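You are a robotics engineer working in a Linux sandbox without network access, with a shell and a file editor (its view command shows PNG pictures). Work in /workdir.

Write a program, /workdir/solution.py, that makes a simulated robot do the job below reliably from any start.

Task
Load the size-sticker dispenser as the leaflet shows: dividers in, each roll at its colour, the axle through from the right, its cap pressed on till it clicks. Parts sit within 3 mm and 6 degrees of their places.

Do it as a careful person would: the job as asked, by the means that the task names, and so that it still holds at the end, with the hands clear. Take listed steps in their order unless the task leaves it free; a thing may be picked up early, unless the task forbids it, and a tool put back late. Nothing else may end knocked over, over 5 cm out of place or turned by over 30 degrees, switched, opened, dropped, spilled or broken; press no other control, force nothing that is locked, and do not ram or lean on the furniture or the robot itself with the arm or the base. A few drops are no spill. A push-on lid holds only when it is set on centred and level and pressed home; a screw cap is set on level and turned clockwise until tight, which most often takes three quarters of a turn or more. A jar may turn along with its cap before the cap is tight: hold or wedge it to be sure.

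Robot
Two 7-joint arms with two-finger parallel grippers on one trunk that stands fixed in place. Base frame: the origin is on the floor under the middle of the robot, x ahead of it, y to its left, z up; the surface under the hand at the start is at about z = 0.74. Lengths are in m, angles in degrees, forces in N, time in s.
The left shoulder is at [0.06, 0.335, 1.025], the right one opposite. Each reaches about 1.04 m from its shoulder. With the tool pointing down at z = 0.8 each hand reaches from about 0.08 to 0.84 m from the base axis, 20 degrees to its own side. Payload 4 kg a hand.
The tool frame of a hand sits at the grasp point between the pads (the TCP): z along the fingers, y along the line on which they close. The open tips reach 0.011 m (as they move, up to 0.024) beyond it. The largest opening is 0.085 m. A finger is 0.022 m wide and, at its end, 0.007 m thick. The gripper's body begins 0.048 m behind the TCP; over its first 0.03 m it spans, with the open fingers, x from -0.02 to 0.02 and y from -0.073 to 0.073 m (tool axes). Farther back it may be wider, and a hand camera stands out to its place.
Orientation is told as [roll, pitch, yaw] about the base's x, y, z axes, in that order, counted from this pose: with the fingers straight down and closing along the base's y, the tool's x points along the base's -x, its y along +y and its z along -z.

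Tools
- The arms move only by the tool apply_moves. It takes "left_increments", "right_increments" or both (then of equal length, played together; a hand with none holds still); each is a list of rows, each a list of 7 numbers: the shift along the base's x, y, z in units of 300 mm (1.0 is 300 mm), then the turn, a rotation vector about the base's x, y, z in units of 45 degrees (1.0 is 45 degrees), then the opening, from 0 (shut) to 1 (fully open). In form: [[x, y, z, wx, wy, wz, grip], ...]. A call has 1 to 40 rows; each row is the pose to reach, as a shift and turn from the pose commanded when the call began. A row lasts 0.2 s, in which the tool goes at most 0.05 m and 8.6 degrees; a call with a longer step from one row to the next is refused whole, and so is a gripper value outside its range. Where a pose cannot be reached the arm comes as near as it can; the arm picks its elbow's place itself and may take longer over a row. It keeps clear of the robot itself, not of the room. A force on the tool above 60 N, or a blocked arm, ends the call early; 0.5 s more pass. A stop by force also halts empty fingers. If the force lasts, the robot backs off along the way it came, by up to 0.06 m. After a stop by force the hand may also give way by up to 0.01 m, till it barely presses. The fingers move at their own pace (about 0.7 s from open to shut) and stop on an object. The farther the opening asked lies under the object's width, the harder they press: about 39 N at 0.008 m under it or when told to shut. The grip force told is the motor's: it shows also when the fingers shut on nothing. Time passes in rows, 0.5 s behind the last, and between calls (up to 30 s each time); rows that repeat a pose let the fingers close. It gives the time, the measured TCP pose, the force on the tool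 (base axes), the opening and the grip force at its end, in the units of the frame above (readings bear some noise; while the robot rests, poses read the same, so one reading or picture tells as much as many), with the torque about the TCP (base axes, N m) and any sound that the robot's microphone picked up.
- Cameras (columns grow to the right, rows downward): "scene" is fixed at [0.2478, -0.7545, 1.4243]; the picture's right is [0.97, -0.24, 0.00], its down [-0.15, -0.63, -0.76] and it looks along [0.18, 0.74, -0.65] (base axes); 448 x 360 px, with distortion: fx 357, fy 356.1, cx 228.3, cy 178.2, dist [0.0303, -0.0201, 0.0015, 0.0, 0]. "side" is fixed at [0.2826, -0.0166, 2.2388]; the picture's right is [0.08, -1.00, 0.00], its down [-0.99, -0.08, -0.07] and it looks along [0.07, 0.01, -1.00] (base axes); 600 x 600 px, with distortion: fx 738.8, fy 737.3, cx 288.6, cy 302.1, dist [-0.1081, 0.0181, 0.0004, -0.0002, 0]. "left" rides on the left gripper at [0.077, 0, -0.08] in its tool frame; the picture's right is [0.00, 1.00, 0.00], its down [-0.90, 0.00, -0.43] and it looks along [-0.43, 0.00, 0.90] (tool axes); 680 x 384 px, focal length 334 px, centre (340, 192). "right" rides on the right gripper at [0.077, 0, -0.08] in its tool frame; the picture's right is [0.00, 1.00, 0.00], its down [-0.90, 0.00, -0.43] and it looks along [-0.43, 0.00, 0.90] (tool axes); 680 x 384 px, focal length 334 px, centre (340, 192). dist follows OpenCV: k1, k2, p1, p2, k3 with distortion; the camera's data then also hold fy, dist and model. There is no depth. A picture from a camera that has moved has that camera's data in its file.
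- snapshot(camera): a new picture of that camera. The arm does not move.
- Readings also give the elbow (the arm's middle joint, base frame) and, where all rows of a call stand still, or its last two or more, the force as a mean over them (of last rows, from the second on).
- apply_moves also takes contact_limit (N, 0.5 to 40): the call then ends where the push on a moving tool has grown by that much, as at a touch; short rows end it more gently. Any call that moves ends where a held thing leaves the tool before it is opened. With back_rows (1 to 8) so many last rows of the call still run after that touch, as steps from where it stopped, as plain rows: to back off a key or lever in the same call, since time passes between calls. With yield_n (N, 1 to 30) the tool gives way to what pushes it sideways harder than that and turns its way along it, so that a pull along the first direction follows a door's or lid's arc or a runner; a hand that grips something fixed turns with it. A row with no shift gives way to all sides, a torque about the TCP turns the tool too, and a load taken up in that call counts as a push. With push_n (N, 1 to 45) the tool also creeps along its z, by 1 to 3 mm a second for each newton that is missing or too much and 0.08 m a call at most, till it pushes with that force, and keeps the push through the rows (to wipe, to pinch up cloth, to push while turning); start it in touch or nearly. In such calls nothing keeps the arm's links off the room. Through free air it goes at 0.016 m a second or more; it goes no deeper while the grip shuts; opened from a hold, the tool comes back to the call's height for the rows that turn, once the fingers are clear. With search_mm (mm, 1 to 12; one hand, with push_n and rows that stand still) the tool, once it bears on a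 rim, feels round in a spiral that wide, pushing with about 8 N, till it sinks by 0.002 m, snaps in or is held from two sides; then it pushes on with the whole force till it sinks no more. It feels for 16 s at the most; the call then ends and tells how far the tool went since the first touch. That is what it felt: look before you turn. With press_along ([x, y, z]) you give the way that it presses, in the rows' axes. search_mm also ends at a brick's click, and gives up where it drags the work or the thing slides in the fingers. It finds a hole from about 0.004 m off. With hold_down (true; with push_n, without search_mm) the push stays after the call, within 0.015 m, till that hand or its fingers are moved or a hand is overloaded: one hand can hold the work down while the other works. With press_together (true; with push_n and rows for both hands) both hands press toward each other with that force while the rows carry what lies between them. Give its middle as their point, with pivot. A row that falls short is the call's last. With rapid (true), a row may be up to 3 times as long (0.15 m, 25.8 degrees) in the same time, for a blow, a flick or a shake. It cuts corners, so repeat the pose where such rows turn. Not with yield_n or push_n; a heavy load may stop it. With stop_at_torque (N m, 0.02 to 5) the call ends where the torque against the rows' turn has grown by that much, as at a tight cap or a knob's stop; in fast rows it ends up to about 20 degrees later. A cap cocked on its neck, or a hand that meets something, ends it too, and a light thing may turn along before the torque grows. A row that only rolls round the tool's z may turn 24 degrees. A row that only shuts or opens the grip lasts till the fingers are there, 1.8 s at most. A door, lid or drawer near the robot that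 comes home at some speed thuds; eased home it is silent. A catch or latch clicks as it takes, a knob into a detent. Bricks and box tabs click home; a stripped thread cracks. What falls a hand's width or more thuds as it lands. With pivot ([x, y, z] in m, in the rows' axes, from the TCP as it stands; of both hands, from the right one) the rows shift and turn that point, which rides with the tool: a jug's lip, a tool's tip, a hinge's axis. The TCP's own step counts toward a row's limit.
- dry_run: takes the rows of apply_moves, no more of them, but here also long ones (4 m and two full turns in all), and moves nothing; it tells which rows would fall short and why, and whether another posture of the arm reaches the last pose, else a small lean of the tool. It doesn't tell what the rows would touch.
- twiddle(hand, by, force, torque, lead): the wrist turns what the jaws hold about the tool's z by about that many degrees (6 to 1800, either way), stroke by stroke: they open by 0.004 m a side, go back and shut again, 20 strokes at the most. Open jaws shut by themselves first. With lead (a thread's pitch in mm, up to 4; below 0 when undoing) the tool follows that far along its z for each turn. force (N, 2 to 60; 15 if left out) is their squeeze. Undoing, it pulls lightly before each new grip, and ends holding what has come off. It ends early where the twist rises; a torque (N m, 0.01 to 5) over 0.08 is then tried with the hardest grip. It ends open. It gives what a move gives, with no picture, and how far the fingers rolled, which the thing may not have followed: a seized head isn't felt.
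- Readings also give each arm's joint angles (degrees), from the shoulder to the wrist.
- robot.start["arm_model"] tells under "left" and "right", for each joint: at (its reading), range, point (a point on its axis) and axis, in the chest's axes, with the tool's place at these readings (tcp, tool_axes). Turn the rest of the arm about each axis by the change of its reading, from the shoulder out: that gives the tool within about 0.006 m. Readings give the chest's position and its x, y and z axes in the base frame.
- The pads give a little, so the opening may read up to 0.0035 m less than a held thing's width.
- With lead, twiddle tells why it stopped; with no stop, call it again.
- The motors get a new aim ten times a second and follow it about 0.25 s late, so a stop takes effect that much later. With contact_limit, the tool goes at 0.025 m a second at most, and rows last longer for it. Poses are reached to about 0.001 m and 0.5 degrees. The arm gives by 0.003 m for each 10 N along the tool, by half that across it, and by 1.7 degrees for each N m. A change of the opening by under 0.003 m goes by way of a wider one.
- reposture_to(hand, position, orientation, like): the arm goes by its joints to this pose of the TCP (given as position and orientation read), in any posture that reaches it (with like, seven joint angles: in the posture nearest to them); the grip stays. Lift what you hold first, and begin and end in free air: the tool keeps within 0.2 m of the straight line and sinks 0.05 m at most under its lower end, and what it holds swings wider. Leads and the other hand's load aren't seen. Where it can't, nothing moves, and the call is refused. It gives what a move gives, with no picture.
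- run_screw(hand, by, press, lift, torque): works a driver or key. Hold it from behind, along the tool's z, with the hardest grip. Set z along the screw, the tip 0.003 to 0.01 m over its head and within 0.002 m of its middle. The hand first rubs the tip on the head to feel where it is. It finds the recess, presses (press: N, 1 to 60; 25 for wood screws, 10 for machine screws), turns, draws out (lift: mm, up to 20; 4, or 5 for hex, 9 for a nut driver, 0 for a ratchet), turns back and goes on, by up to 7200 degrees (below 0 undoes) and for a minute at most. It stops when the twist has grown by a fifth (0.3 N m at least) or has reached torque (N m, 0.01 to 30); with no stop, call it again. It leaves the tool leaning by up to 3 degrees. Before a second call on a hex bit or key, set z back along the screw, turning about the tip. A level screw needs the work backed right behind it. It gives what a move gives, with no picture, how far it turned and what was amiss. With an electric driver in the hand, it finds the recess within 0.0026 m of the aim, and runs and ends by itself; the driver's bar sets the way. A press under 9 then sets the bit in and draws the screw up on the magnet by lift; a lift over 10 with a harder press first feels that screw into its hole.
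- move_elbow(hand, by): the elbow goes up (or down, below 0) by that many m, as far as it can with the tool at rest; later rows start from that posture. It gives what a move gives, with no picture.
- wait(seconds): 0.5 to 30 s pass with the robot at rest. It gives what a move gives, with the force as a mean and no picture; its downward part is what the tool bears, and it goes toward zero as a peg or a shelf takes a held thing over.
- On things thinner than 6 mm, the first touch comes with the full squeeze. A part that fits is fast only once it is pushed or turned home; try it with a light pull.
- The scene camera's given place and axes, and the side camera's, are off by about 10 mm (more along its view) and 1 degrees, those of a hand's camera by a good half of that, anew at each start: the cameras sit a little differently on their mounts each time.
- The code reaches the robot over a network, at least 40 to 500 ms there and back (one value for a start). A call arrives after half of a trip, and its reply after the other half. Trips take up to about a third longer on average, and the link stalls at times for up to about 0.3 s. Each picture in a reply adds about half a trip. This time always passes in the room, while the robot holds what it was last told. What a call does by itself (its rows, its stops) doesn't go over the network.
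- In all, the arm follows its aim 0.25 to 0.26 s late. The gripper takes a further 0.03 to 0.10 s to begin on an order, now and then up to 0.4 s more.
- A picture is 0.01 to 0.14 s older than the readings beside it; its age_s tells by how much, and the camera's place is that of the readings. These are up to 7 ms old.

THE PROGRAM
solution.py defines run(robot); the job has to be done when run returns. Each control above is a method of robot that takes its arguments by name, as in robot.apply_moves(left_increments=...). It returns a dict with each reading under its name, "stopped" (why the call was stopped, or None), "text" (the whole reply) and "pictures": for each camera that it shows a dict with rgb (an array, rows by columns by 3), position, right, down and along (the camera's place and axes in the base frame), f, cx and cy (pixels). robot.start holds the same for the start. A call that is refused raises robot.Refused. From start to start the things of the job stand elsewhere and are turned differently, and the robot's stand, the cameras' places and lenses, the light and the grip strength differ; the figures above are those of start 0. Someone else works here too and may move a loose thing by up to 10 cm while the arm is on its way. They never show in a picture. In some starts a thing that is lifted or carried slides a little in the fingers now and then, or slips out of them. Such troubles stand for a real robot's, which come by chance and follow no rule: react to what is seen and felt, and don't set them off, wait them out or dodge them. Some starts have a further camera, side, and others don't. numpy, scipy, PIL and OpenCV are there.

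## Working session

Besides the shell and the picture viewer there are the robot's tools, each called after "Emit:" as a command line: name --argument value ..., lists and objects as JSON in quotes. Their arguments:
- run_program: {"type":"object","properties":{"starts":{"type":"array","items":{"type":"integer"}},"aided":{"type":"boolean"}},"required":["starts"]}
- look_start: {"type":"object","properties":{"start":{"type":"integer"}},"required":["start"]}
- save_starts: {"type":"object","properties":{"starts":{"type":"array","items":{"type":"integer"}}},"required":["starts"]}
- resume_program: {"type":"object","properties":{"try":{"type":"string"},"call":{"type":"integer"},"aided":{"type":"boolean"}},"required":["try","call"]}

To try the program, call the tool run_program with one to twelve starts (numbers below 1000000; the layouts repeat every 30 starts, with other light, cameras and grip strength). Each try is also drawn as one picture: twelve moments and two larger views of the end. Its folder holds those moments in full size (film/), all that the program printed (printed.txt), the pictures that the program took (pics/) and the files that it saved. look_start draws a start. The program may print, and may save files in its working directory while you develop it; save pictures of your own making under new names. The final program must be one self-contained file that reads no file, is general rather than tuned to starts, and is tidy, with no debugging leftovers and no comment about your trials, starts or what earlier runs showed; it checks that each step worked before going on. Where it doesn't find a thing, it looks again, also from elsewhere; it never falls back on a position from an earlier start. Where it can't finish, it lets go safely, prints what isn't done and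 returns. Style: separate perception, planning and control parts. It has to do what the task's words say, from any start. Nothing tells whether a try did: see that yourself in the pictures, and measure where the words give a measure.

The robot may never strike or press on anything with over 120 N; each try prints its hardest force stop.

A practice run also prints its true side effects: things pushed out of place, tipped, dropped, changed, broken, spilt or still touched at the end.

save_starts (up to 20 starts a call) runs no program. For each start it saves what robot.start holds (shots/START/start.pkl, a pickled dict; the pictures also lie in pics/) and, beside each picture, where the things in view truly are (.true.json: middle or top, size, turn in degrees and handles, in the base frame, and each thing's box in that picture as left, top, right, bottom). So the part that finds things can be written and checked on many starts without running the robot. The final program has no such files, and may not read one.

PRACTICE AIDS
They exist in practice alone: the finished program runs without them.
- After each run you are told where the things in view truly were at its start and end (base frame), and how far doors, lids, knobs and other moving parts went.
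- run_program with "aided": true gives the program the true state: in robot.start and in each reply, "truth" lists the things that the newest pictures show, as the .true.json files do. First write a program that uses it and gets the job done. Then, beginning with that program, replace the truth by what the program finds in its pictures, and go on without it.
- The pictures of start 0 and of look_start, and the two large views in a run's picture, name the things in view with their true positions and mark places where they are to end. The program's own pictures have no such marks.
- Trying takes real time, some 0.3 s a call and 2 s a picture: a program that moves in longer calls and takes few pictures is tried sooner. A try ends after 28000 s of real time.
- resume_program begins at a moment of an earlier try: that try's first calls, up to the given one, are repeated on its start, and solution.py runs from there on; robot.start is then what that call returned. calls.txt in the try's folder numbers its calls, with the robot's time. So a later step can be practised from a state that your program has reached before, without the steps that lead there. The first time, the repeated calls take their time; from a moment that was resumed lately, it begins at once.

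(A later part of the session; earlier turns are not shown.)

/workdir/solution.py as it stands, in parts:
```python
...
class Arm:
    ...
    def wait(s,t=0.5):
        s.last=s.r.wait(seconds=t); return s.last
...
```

```bash
mkdir -p /workdir/dev/p && cd /workdir/dev/p && cat > 00_head.py <<'E'
"""Loads the size-sticker dispenser: dividers, rolls, axle, cap.

The file has five parts: geometry and the shapes of the kit, perception, planning,
control, and the job that ties them together. Lengths are in m, angles in degrees,
and poses are 4 x 4 matrices in the base frame unless they are said to be in another.
"""
import itertools
import re
from dataclasses import dataclass

import cv2
import numpy as np
from scipy.optimize import least_squares
from scipy.spatial.transform import Rotation

E
cat > 10_geometry.py <<'E'
# ----------------------------------------------------------------------------------------
# Geometry
# ----------------------------------------------------------------------------------------

MM = 0.001
X, Y, Z = np.eye(3)
TOOL_DOWN = np.diag([-1.0, 1.0, -1.0])


def unit(vectors):
    vectors = np.asarray(vectors, float)
    return vectors / np.maximum(np.linalg.norm(vectors, axis=-1, keepdims=True), 1e-12)


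def turn(vector):
    """Rotation matrix of a rotation vector in degrees."""
    return Rotation.from_rotvec(np.radians(vector)).as_matrix()


def turn_vector(rotation):
    return np.degrees(Rotation.from_matrix(rotation).as_rotvec())


def angle(a, b):
    return np.degrees(np.arccos(np.clip(unit(a) @ unit(b), -1, 1)))


def shortest_turn(a, b):
    """Rotation vector that takes direction a to direction b."""
    return unit(np.cross(a, b)) * angle(a, b)


def frame(position=(0, 0, 0), rotation=np.eye(3)):
    pose = np.eye(4)
    pose[:3, :3], pose[:3, 3] = rotation, position
    return pose


def shifted(pose, shift):
    return frame(pose[:3, 3] + shift, pose[:3, :3])


def place(pose, points):
    return np.asarray(points) @ pose[:3, :3].T + pose[:3, 3]


def distance(a, b):
    return np.linalg.norm(a[:3, 3] - b[:3, 3])


def attitude(yaw, lean=(0, 0, 0)):
    """Axes of a tool that points down, is turned by yaw and then leaned."""
    return turn(lean) @ turn(yaw * Z) @ TOOL_DOWN


def yaw_and_lean(rotation):
    lean = shortest_turn(-Z, rotation[:, 2])
    closing = turn(-lean) @ rotation[:, 1]
    return np.degrees(np.arctan2(-closing[0], closing[1])), lean


def upright(axis):
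    """Axes with y along the given axis and z as near to up as can be."""
    y = unit(axis)
    x = unit(np.cross(y, Z)) if abs(y[2]) < 0.9999 else X
    return np.column_stack([x, y, np.cross(x, y)])


class Prism:
    """A convex outline in x and z (counter-clockwise, mm), drawn out along y."""

    def __init__(self, outline, y_from, y_to, smooth=False):
        outline = np.array(outline, float) * MM
        self.smooth = smooth
        self.rings = [np.insert(outline, 1, y * MM, axis=1) for y in (y_from, y_to)]
        self.corners = np.vstack(self.rings)
        self.middle = self.corners.mean(axis=0)
        sides = np.roll(self.rings[0], -1, axis=0) - self.rings[0]
        self.normals = np.vstack([unit(np.cross(Y, sides)), -Y, Y])
        self.offsets = (self.corners @ self.normals.T).max(axis=0)

    @classmethod
    def cylinder(cls, radius, y_from, y_to, sides=32):
        around = np.arange(sides) * 2 * np.pi / sides
        return cls(radius * np.c_[np.cos(around), np.sin(around)], y_from, y_to, smooth=True)

    @classmethod
    def box(cls, xs, ys, zs):
        return cls([(xs[0], zs[0]), (xs[1], zs[0]), (xs[1], zs[1]), (xs[0], zs[1])], *ys)

    def edges(self):
        """Each edge as its two ends and the normals of the two faces that meet there."""
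        count = len(self.rings[0])
        for i in range(count):
            yield self.rings[0][i], self.rings[1][i], self.normals[i], self.normals[(i - 1) % count]
            for ring, end in zip(self.rings, (-Y, Y)):
                yield ring[i], ring[(i + 1) % count], self.normals[i], end


class Shape:
    """A rigid thing made of prisms, with points spread along all its edges."""

    def __init__(self, *prisms, spacing=8 * MM):
        self.prisms = prisms
        self.corners = np.vstack([prism.corners for prism in prisms])
        rows = []
        for prism in prisms:
            for start, end, first, second in prism.edges():
                count = int(np.ceil(np.linalg.norm(end - start) / spacing))
                for share in (np.arange(count) + 0.5) / count:
                    rows.append((start + share * (end - start), (end - start) / count,
                                 first, second, prism.middle))
        self.points, self.spans, self.first_face, self.second_face, self.middles = (
            np.array(column) for column in zip(*rows))


# ----------------------------------------------------------------------------------------
# The kit and the hand
#
# Each part's frame has y along the axle's line and z up when the part is in its place.
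# The dispenser's frame lies in the middle of that line, with the labels towards -x.
# ----------------------------------------------------------------------------------------

DIVIDER = Shape(Prism([(-38, -30), (38, -30), (38, 14), (16, 48), (-16, 48), (-38, 14)], -2, 2))
ROLL = Shape(Prism.cylinder(28, -12.5, 12.5))
CAP = Shape(Prism.cylinder(11, -10, 10, sides=20), spacing=5 * MM)      # its bore opens to -y
KNOB = Prism.cylinder(11, -20, 0, sides=20)
AXLE = Shape(KNOB, Prism.cylinder(4, 0, 210, sides=12), spacing=12 * MM)
END_PLATE = [(-42, -30), (42, -30), (42, 2), (16, 22), (-16, 22), (-42, 2)]
DISPENSER = Shape(
    Prism.box((-68, 50), (-104, 104), (-38, -30)),
    Prism(END_PLATE, -98, -94),
    Prism(END_PLATE, 94, 98),
    Prism([(12, -30), (42, -30), (42, -10), (30, -10), (12, -28)], -94, 94),
    Prism([(-42, -30), (-12, -30), (-12, -28), (-30, -10), (-42, -10)], -94, 94))
RACK_SLOT = Shape(Prism.box((-26, 26), (-39, 39), (-30, -10)))          # in its divider's frame
AXLE_RESTS = Shape(Prism.box((-11, 11), (20, 190), (-18, 0)))           # in the axle's frame

AXLE_HEIGHT = 38 * MM                   # of the axle's line over the board
AXLE_LENGTH = 210 * MM                  # from the knob to the tip
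HALF_SPAN = 98 * MM                     # from the dispenser's middle to an end plate's outside
SLOTS = np.arange(-2, 3) * 32 * MM
BAYS = np.arange(2.5, -3, -1) * 32 * MM
LABELS = np.array([(-55 * MM, y, -30.2 * MM) for y in BAYS])
LABEL_SIZE = np.array([20, 28]) * MM

FULL_OPENING = 85 * MM
WRIST_LENGTH = 0.31
SHOULDERS = {"left": np.array([0.06, 0.335, 1.025]), "right": np.array([0.06, -0.335, 1.025])}
CAMERA_PLACE = np.array([0.077, 0, -0.08])                              # in the tool's frame


def finger_reach(opening):
    """How far the finger tips stand out beyond the TCP."""
    return np.sqrt(0.05715 ** 2 - (opening / 2 - 0.0055) ** 2) - 0.0330


def hand_points(opening):
    """Points all over the fingers, the gripper, its camera and the wrist, in the tool's frame."""
    half, tip = opening / 2 / MM, finger_reach(opening) / MM
    boxes = [((-20, 20), (-42, 42), (-100, -48)), ((-37, 37), (-37, 37), (-220, -100)),
             ((63, 97), (-16, 16), (-113, -83)), ((-55, -30), (-25, 25), (-119, -84)),
             ((35, 80), (-50, 50), (-167, -137)), ((-45, 45), (-45, 45), (-350, -220))]
    for side in (-1, 1):
        for width, inner, outer, heights in ((11, half, half + 7, (tip - 6, tip)),
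                                             (11, half, half + 12, (tip - 42, tip - 6)),
                                             (14, half, half + 31, (tip - 55, tip - 42)),
                                             (19, 0, 63 + half / 4, (-90, tip - 60))):
            boxes.append(((-width, width), (side * inner, side * outer), heights))
    points = []
    for box in boxes:
        spacing = 4 if box[2][1] > -40 else 10
        axes = [np.linspace(a, b, int(abs(b - a) / spacing) + 2) for a, b in box]
        grid = np.stack(np.meshgrid(*axes, indexing="ij"), axis=-1)
        shell = np.ones(grid.shape[:3], bool)
        shell[1:-1, 1:-1, 1:-1] = False
        points.append(grid[shell])
    return np.vstack(points) * MM


E
cat > 40_control.py <<'E'
# ----------------------------------------------------------------------------------------
# Control
# ----------------------------------------------------------------------------------------

TRAVEL, CARRY, NEAR, CREEP = 45 * MM, 22 * MM, 5 * MM, 0.8 * MM         # length of a row


class Setback(Exception):
    """A step did not go as planned; the job looks again and may try once more."""


class Dropped(Setback):
    """The held part has left the fingers."""


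class Robot:
    """The robot's controls, its two hands and its newest readings."""

    def __init__(self, controls):
        self.controls = controls
        self.readings = controls.start
        self.sounds = []
        self.left, self.right = Hand(self, "left"), Hand(self, "right")
        self.hands = (self.right, self.left)

    def play(self, rows, **options):
        """Plays rows of tool poses, given for each hand that is to move."""
        for hand, poses in rows.items():
            options[hand.side + "_increments"] = hand.increments(poses)
        self.readings = self.controls.apply_moves(**options)
        self.sounds += re.findall(r"\w+", str(self.readings.get("heard", "")))
        for hand, poses in rows.items():
            hand.aim = poses[-1]
        return self.readings["stopped"]


class Hand:
    """One arm with its gripper.

    Rows count from the pose last commanded, which the robot does not tell, so the hand
    keeps its own estimate of it (aim) and refines that with each reading in free air.
    """

    def __init__(self, robot, side):
        self.robot, self.side = robot, side
        self.aim = self.pose
        self.opening = FULL_OPENING
        self.held_width = None
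        self.doubt = 1.0            # variance of the aim's position, mm^2
        self.scatter = 0.5          # variance of the tool about its aim, mm^2

    def reading(self, name):
        return np.array(self.robot.readings[f"{self.side}_{name}"])

    @property
    def pose(self):
        turned = Rotation.from_euler("xyz", self.reading("orientation"), degrees=True)
        return frame(self.reading("position"), turned.as_matrix() @ TOOL_DOWN)

    def interpolate(self, stops, turn_step=8.0):
        """Rows from the aim through stops, each a pose and the row length on the way to it."""
        position = self.aim[:3, 3]
        yaw, lean = yaw_and_lean(self.aim[:3, :3])
        roll = self.reading("joint angles")[6] * (1 if self.side == "right" else -1)
        yaw += 360 * np.round((neutral_yaw(self.side, self.aim) + roll - yaw) / 360)
        rows = []
        for pose, step in stops:
            new_yaw, new_lean = yaw_and_lean(pose[:3, :3])
            new_yaw += 360 * np.round((neutral_yaw(self.side, pose) - new_yaw) / 360)
            turned = abs(new_yaw - yaw) + np.linalg.norm(new_lean - lean)
            count = int(max(np.linalg.norm(pose[:3, 3] - position) / step, turned / turn_step)) + 1
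            for share in np.arange(1, count + 1) / count:
                axes = attitude(yaw + share * (new_yaw - yaw), lean + share * (new_lean - lean))
                rows.append(frame(position + share * (pose[:3, 3] - position), axes))
            position, yaw, lean = pose[:3, 3], new_yaw, new_lean
        return rows

    def increments(self, poses):
        """Rows as the robot takes them; a turn may grow beyond half a revolution."""
        rows, last = [], np.zeros(3)
        for pose in poses:
            vector = turn_vector(pose[:3, :3] @ self.aim[:3, :3].T)
            last = min(vector, vector - 360 * unit(vector), key=lambda v: np.linalg.norm(v - last))
            shift = (pose[:3, 3] - self.aim[:3, 3]) / 0.3
            rows.append([float(v) for v in (*shift, *last / 45, self.opening / FULL_OPENING)])
        return rows

    def can_reach(self, poses):
        rows = self.interpolate([(pose, 0.3) for pose in poses], turn_step=40)
        try:
            reply = self.robot.controls.dry_run(**{self.side + "_increments": self.increments(rows)})
        except self.robot.controls.Refused:
            return False
        return "fall short" not in reply["text"]

    def move(self, *stops, touch=None):
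        """Goes through the stops. With touch (N) it ends at a contact and then returns True."""
        rows = self.interpolate(stops)
        options = {"contact_limit": touch} if touch else {}
        while rows:
            start = self.aim
            batch = list(itertools.takewhile(
                lambda row: np.linalg.norm(turn_vector(row[:3, :3] @ start[:3, :3].T)) < 165,
                rows[:40]))
            rows = rows[len(batch):]
            stopped = self.robot.play({self: batch}, **options)
            self.update_aim([start] + batch, stopped, free=not touch)
            self.check_hold(stopped)
            if stopped and touch:
                return True
            if stopped:
                raise Setback(f"the {self.side} arm was stopped: {stopped}")
        return False

    def update_aim(self, path, stopped, free):
        measured = self.pose
        if stopped and "row's line" in stopped:
            row = min(int(re.search(r"row (\d+)", stopped).group(1)), len(path) - 1)
            start = path[row - 1][:3, 3]
            way = unit(path[row][:3, 3] - start)
            self.aim = frame(start + way * (way @ (measured[:3, 3] - start)), path[row][:3, :3])
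            self.doubt += 0.1
        elif stopped or not self.is_at(self.aim):
            self.aim, self.doubt = measured, 1.0
        else:
            steps = [distance(a, b) / MM for a, b in zip(path, path[1:])]
            for step in steps:
                if step > 0.1:
                    self.scatter = 0.55 * self.scatter + 0.45 * min(1.2, 0.04 + 0.04 * step)
            if free and sum(steps) > 2:
                self.doubt += 0.0005 * sum(steps)
                gain = self.doubt / (self.doubt + self.scatter + 0.03)
                position = (1 - gain) * self.aim[:3, 3] + gain * measured[:3, 3]
                self.aim, self.doubt = frame(position, measured[:3, :3]), self.doubt * (1 - gain)

    def is_at(self, pose):
        turned = np.linalg.norm(turn_vector(self.pose[:3, :3] @ pose[:3, :3].T))
        return distance(self.pose, pose) < 5 * MM and turned < 1.5

    def check_hold(self, stopped=None):
        if self.held_width is None:
            return
        if "left the tool" in (stopped or "") or self.reading("grip_width") < 0.6 * self.held_width:
            self.held_width = None
            self.set_opening(30 * MM)
            raise Dropped("the part left the fingers")

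    def set_opening(self, opening):
        self.opening, self.held_width = min(opening, FULL_OPENING), None
        self.robot.play({self: [self.aim]})

    def grip(self, width):
        """Shuts the fingers and tells whether they hold something of that width."""
        self.set_opening(0.0)
        if abs(self.reading("grip_width") - width) > 1.5 * MM + 0.03 * width:
            return False
        self.held_width = width
        return True


E
cat > 30_planning.py <<'E'
# ----------------------------------------------------------------------------------------
# Planning
# ----------------------------------------------------------------------------------------

def wrist_offset(side, tool):
    """From the shoulder to the wrist."""
    return tool[:3, 3] - WRIST_LENGTH * tool[:3, 2] - SHOULDERS[side]


def neutral_yaw(side, tool):
    """The tool's yaw at which the last joint is in the middle of its range."""
    x, y, _ = wrist_offset(side, tool)
    return 180 + np.degrees(np.arctan2(y, x))


def look_pose(target, eye, yaw):
    """Tool pose that puts the hand's camera at eye, with target clear of the fingers."""
    axes = attitude(yaw)
    axes = turn(shortest_turn(axes @ (-0.32, 0, 0.95), target - eye)) @ axes
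    return frame(eye - axes @ CAMERA_PLACE, axes)


class Terrain:
    """Height of everything that stands on the table, on a grid."""

    CELL = 1.5 * MM
    CORNER = np.array([0.0, -1.1])
    SIZE = (700, 1400)

    def __init__(self, floor, things):
        self.heights = np.full(self.SIZE, floor, np.float32)
        for shape, pose in things:
            for prism in shape.prisms:
                self.add(prism, pose)

    def cells(self, points):
        index = np.round((points[..., :2] - self.CORNER) / self.CELL).astype(int)
        return np.clip(index, 0, np.array(self.SIZE) - 1)

    def add(self, prism, pose):
        cells = self.cells(place(pose, prism.corners))
        window = tuple(slice(a, b + 1) for a, b in zip(cells.min(axis=0), cells.max(axis=0)))
        spots = np.moveaxis(np.mgrid[window], 0, -1) * self.CELL + self.CORNER
        normals = prism.normals @ pose[:3, :3].T
        rise = np.where(abs(normals[:, 2]) < 1e-6, 1e-6, normals[:, 2])
        levels = (prism.offsets + normals @ pose[:3, 3] - spots @ normals[:, :2].T) / rise
        top, bottom = levels[..., rise > 0].min(axis=-1), levels[..., rise < 0].max(axis=-1)
        self.heights[window] = np.maximum(self.heights[window], np.where(top >= bottom, top, 0))

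    def widened(self, margin):
        size = 2 * int(round(margin / self.CELL)) + 1
        wider = Terrain(0, [])
        kernel = cv2.getStructuringElement(cv2.MORPH_ELLIPSE, (size, size))
        wider.heights = cv2.dilate(self.heights, kernel)
        return wider

    def clearance(self, points):
        """Least height of the points over the terrain; below 0 where they would touch it."""
        cells = self.cells(points)
        return float((points[:, 2] - self.heights[cells[:, 0], cells[:, 1]]).min())


def route(terrain, points, start, end, clearance):
    """Tool poses from over start to over end, no higher than the points need to pass."""
    (yaw, lean), (end_yaw, end_lean) = (yaw_and_lean(pose[:3, :3]) for pose in (start, end))
    end_yaw += 360 * np.round((yaw - end_yaw) / 360)
    turned = abs(end_yaw - yaw) + np.linalg.norm(end_lean - lean)
    count = int(max(distance(start, end) / (10 * MM), turned / 4)) + 2
    terrain = terrain.widened(10 * MM)
    poses, heights = [], []
    for share in np.linspace(0, 1, count):
        pose = frame(start[:3, 3] + share * (end[:3, 3] - start[:3, 3]),
                     attitude(yaw + share * (end_yaw - yaw), lean + share * (end_lean - lean)))
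        poses.append(pose)
        heights.append(pose[2, 3] + clearance - terrain.clearance(place(pose, points)))
    heights[0], heights[-1] = max(heights[0], start[2, 3]), max(heights[-1], end[2, 3])
    heights = np.minimum(np.maximum.accumulate(heights), np.maximum.accumulate(heights[::-1])[::-1])
    corners = [(0, heights[0])]
    for i in range(1, count):
        if heights[i] > corners[-1][1] + MM:
            corners += [(i - 1, corners[-1][1]), (i - 1, min(heights[i] + 15 * MM, heights.max()))]
    corners.append((count - 1, corners[-1][1]))
    return [shifted(poses[i], (height - poses[i][2, 3]) * Z) for i, height in corners]


E
cat > ../collect.py <<'E'
import pickle
np.set_printoptions(precision=4,suppress=True,linewidth=200)
def run(controls):
    rb=Robot(controls); R,L=rb.right,rb.left; data=[]; log=[]
    try: job(controls,rb,R,L,data,log)
    finally: pickle.dump((data,log),open('data.pkl','wb'))
def job(controls,rb,R,L,data,log):
    T=lambda: rb.readings['truth']
    def where(name,p=None):
        c=[t for t in T() if name in t['name']]
        if not c: return p
        return np.array(min(c,key=lambda t:0 if p is None else np.linalg.norm(np.array(t['centre'])-p))['centre'])
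    B=where('orange sticker')-[0.1,0.2,0.028]; K=frame(B+[0.05,0,0.038])
    rng=np.random.default_rng(int(abs(R.aim[0,3])*1e6))
    park={'left':frame([0.33,0.47,1.05],attitude(180)),'right':frame([0.33,-0.55,1.05],attitude(180))}
    def shot(a,tag):
        o=controls.snapshot(camera=a.side); data.append(dict(tag=tag,side=a.side,pic=o['pictures'][a.side],truth=o.get('truth'),tool=a.pose,width=float(a.reading('grip_width')),B=B))
    def look(a,tag,target,off,yaw=180):
        P=look_pose(target,target+np.array(off),yaw); a.move((P,TRAVEL),(P,TRAVEL)); shot(a,tag)
        if not a.is_at(P): print('short',tag,off,a.pose[:3,3]-P[:3,3])
    def rise(a):
        if a.aim[2,3]<B[2]+0.13: a.move((shifted(a.aim,(B[2]+0.14-a.aim[2,3])*Z),TRAVEL))
    cur=[R]
    def reach(a,p): return np.hypot(*(p-SHOULDERS[a.side])[:2])
    def use(ps,force=None):
        a=force or min((R,L),key=lambda a:max(reach(a,p) for p in ps)-(0.05 if a is cur[0] else 0))
        rise(cur[0])
        if a is not cur[0]:
            cur[0].move((shifted(cur[0].aim,0.06*Z),TRAVEL),(park[cur[0].side],TRAVEL)); cur[0]=a
        a.opening=FULL_OPENING
        return a
    L.move((park['left'],TRAVEL))
    look(R,'first',np.array([0.43,-0.15,0.75]),[0.03,0,0.38])
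    LB=B+[-0.005,0,0.008]
    for a in (R,L):
        use([],a); s=1 if a is L else -1
        for off,yaw in [((0,0,0.22),180),((-0.08,0,0.2),180),((0,0.11*s,0.19),180),((-0.02,-0.08*s,0.22),180),((0,0.08,0.21),270),((0,-0.08,0.21),90)]:
            look(a,'cal',LB,off,yaw)
    for y in (0.32,0.17,0,-0.17,-0.32):
        p=B+[0.0,y,0]; a=use([p]); look(a,'survey',p,[0.0,0,0.34])
    parts={}
    for k in range(5): parts['div%d'%k]=(DIVIDER,frame(B+[-0.06,0.2+0.04*k,0.03]))
    for c,y in dict(red=.27,yellow=-.34,green=-.2,blue=.34,purple=-.27,orange=.2).items(): parts[c]=(ROLL,frame(B+[0.1,y,0.028]))
    parts['axle']=(AXLE,frame(B+[-0.06,-0.35,0.018])); parts['cap']=(CAP,frame(B+[-0.1,0.06,0.011]))
    fixed=[(DISPENSER,K)]+[(RACK_SLOT,parts['div%d'%k][1]) for k in range(5)]+[(AXLE_RESTS,parts['axle'][1])]
    def inspect(a,tag,p):
        for off in [(0.03,0.06,0.21),(-0.06,0,0.21),(0.03,-0.06,0.21)]: look(a,tag,p,off)
    def do(name,tn,goal,yaw,centre,depth,width,opening,entry,drop):
        shape,P=parts[name]; a=use([P[:3,3],goal[:3,3]]) if name not in('axle','cap') else use([],R if name=='axle' else L)
        c=place(P,centre); inspect(a,'pre '+name,P[:3,3])
        t=where(tn,P[:3,3]+([0,0.095,0] if name=='axle' else [0,0,0.009] if tn=='divider' else 0))
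        if np.linalg.norm(t-P[:3,3]-([0,0.095,0] if name=='axle' else [0,0,0.009] if tn=='divider' else 0))>0.003: print('MOVED',name,t-P[:3,3]); return
        if yaw is None: yaw=270 if a is R else 90
        G=frame(c+(finger_reach(width)-depth)*Z,attitude(yaw)); a.opening=opening
        a.move((shifted(G,(B[2]+0.14-G[2,3])*Z),TRAVEL),(shifted(G,0.006*Z),TRAVEL),(G,2*MM))
        if not a.grip(width): print('NO GRIP',name,a.reading('grip_width')); a.set_opening(opening); return
        if name in('axle','cap'): shot(a,'grip '+name)
        inhand=np.linalg.inv(G)@P; E=goal@np.linalg.inv(inhand); del parts[name]
        pts=np.vstack([hand_points(width),place(inhand,shape.points)])
        hover=shifted(E,(entry+0.012)*Z) if entry else E
        way=route(Terrain(B[2],fixed+list(parts.values())),pts,G,hover,0.012)+[hover]
        t0=rb.readings['time_s']
        try:
            if drop:
                rows=a.interpolate([(w,CARRY) for w in way]); n=int(rng.integers(1,len(rows))); inc=a.increments(rows[:n+3][:40])
                for r in inc[min(n,37):]: r[6]=min(1,(width+0.02)/0.085)
                rb.readings=controls.apply_moves(**{a.side+'_increments':inc}); a.aim=a.pose; a.held_width=None; a.opening=min(0.085,width+0.02)
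                raise Dropped('on purpose row %d of %d'%(n,len(rows)))
            a.move(*[(w,CARRY) for w in way])
            shot(a,'held '+name)
            if entry:
                lo=0.0085 if shape is ROLL else -0.002
                for dy in (0,0.0006,-0.0006):
                    e=shifted(E,dy*Y); a.move((shifted(e,(entry+0.008)*Z),CREEP))
                    a.move((shifted(e,(entry-0.003)*Z),CREEP),(shifted(e,lo*Z),NEAR),touch=3)
                    h=a.pose[2,3]-E[2,3]; print(name,a.side,'height',round(h*1000,1))
                    if h<0.017: break
                    a.move((hover,NEAR))
                a.set_opening(width+0.01); parts[name]=(shape,goal); rise(a); a.opening=FULL_OPENING
                look(a,'post '+name,goal[:3,3],(-0.03,0,0.22))
            return a,E
        except Dropped as e:
            at=a.pose[:3,3]; rise(a); a.opening=FULL_OPENING
            rb.readings=controls.wait(seconds=1)
            c=[t for t in T() if tn in t['name']]
            if tn=='divider': c=[t for t in c if not any(np.linalg.norm(np.array(t['centre'])-q[1][:3,3]-[0,0,0.009])<0.004 for q in parts.values())]
            print('DROP',name,e,'at',at-B,'->',[(np.array(t['centre'])-B,t['tilt'],t['yaw']) for t in c])
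            if c and c[0]['centre'][2]>0.7:
                p=np.array(c[0]['centre']); a=use([p]); inspect(a,'drop '+name,p); print('   later',where(tn,p)-p)
    dd=set(rng.choice(5,2,replace=False)); dr=set(rng.choice(6,3,replace=False))
    for k in range(5): do('div%d'%k,'divider',K@frame([0,SLOTS[k],0]),180,[0,0,0.048],0.032,0.004,0.022,0.021,k in dd and k>0)
    for k,c in enumerate(['red','yellow','green','blue','purple','orange']): do(c,c+' st',K@frame([0,BAYS[k],0]),None,[0,0,0],0.018,0.056,0.077,0.076,k in dr)
    r=do('axle','axle',K@frame([0,-HALF_SPAN-AXLE_LENGTH-0.008,0]),270,[0,-0.012,0],0.014,0.0218,0.05,0,rng.random()<0.5)
    if r:
        a,E=r; print(a.move((shifted(E,0.016*Y),1*MM),(shifted(E,0.196*Y),NEAR),(shifted(E,0.222*Y),1.5*MM),touch=4),a.pose[:3,3]-E[:3,3]); a.set_opening(0.04)
    r=do('cap','end cap',K@frame([0,0.13,0]),270,[0,0.003,0],0.007,0.0218,0.046,0,rng.random()<0.6)
    if r: r[0].set_opening(0.04)
    for y in (0.2,0.05,-0.1,-0.25):
        p=B+[0.0,y,0]; a=use([p]); look(a,'final',p,[0.0,0,0.34])
E
cd /workdir && cat dev/p/00_head.py dev/p/10_geometry.py dev/p/30_planning.py dev/p/40_control.py dev/collect.py > solution.py && python3 -c "
import solution as s,time
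print(len(s.hand_points(0.05)),len(s.ROLL.points),len(s.DIVIDER.points),len(s.AXLE.points),len(s.CAP.points),[s.finger_reach(w) for w in (0,.0255,.056,.085)])
print(s.DIVIDER.prisms[0].normals,s.DIVIDER.prisms[0].offsets)
t=time.time();T=s.Terrain(0.749,[(s.DISPENSER,s.frame([.49,-.16,.787])),(s.ROLL,s.frame([.54,.04,.777]))]);print(time.time()-t,T.heights.max())
import numpy as np
G=s.frame([.54,.11,.779],s.attitude(270));E=s.frame([.49,-.08,.88],s.attitude(270))
t=time.time();print([w[:3,3] for w in s.route(T,np.vstack([s.hand_points(.056),s.ROLL.points[:,[1,0,2]]]),G,E,.012)],time.time()-t)
"
```

```text
5328 192 82 320 120 [np.float64(0.02388472993695232), np.float64(0.023688270391678028), np.float64(0.01953448867172878), np.float64(0.010555969740094172)]
[[ 0.      0.     -1.    ]
 [ 1.      0.      0.    ]
 [ 0.8396 -0.      0.5433]
 [ 0.     -0.      1.    ]
 [-0.8396  0.      0.5433]
 [-1.      0.      0.    ]
 [-0.     -1.     -0.    ]
 [ 0.      1.      0.    ]] [0.03   0.038  0.0395 0.048  0.0395 0.038  0.002  0.002 ]
0.004198551177978516 0.809
[array([0.54 , 0.11 , 0.789]), array([0.5313, 0.077 , 0.789 ]), array([0.5313, 0.077 , 0.8597]), array([ 0.4922, -0.0717,  0.8597]), array([ 0.4922, -0.0717,  0.88  ]), array([ 0.49, -0.08,  0.88])] 0.023730039596557617
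```

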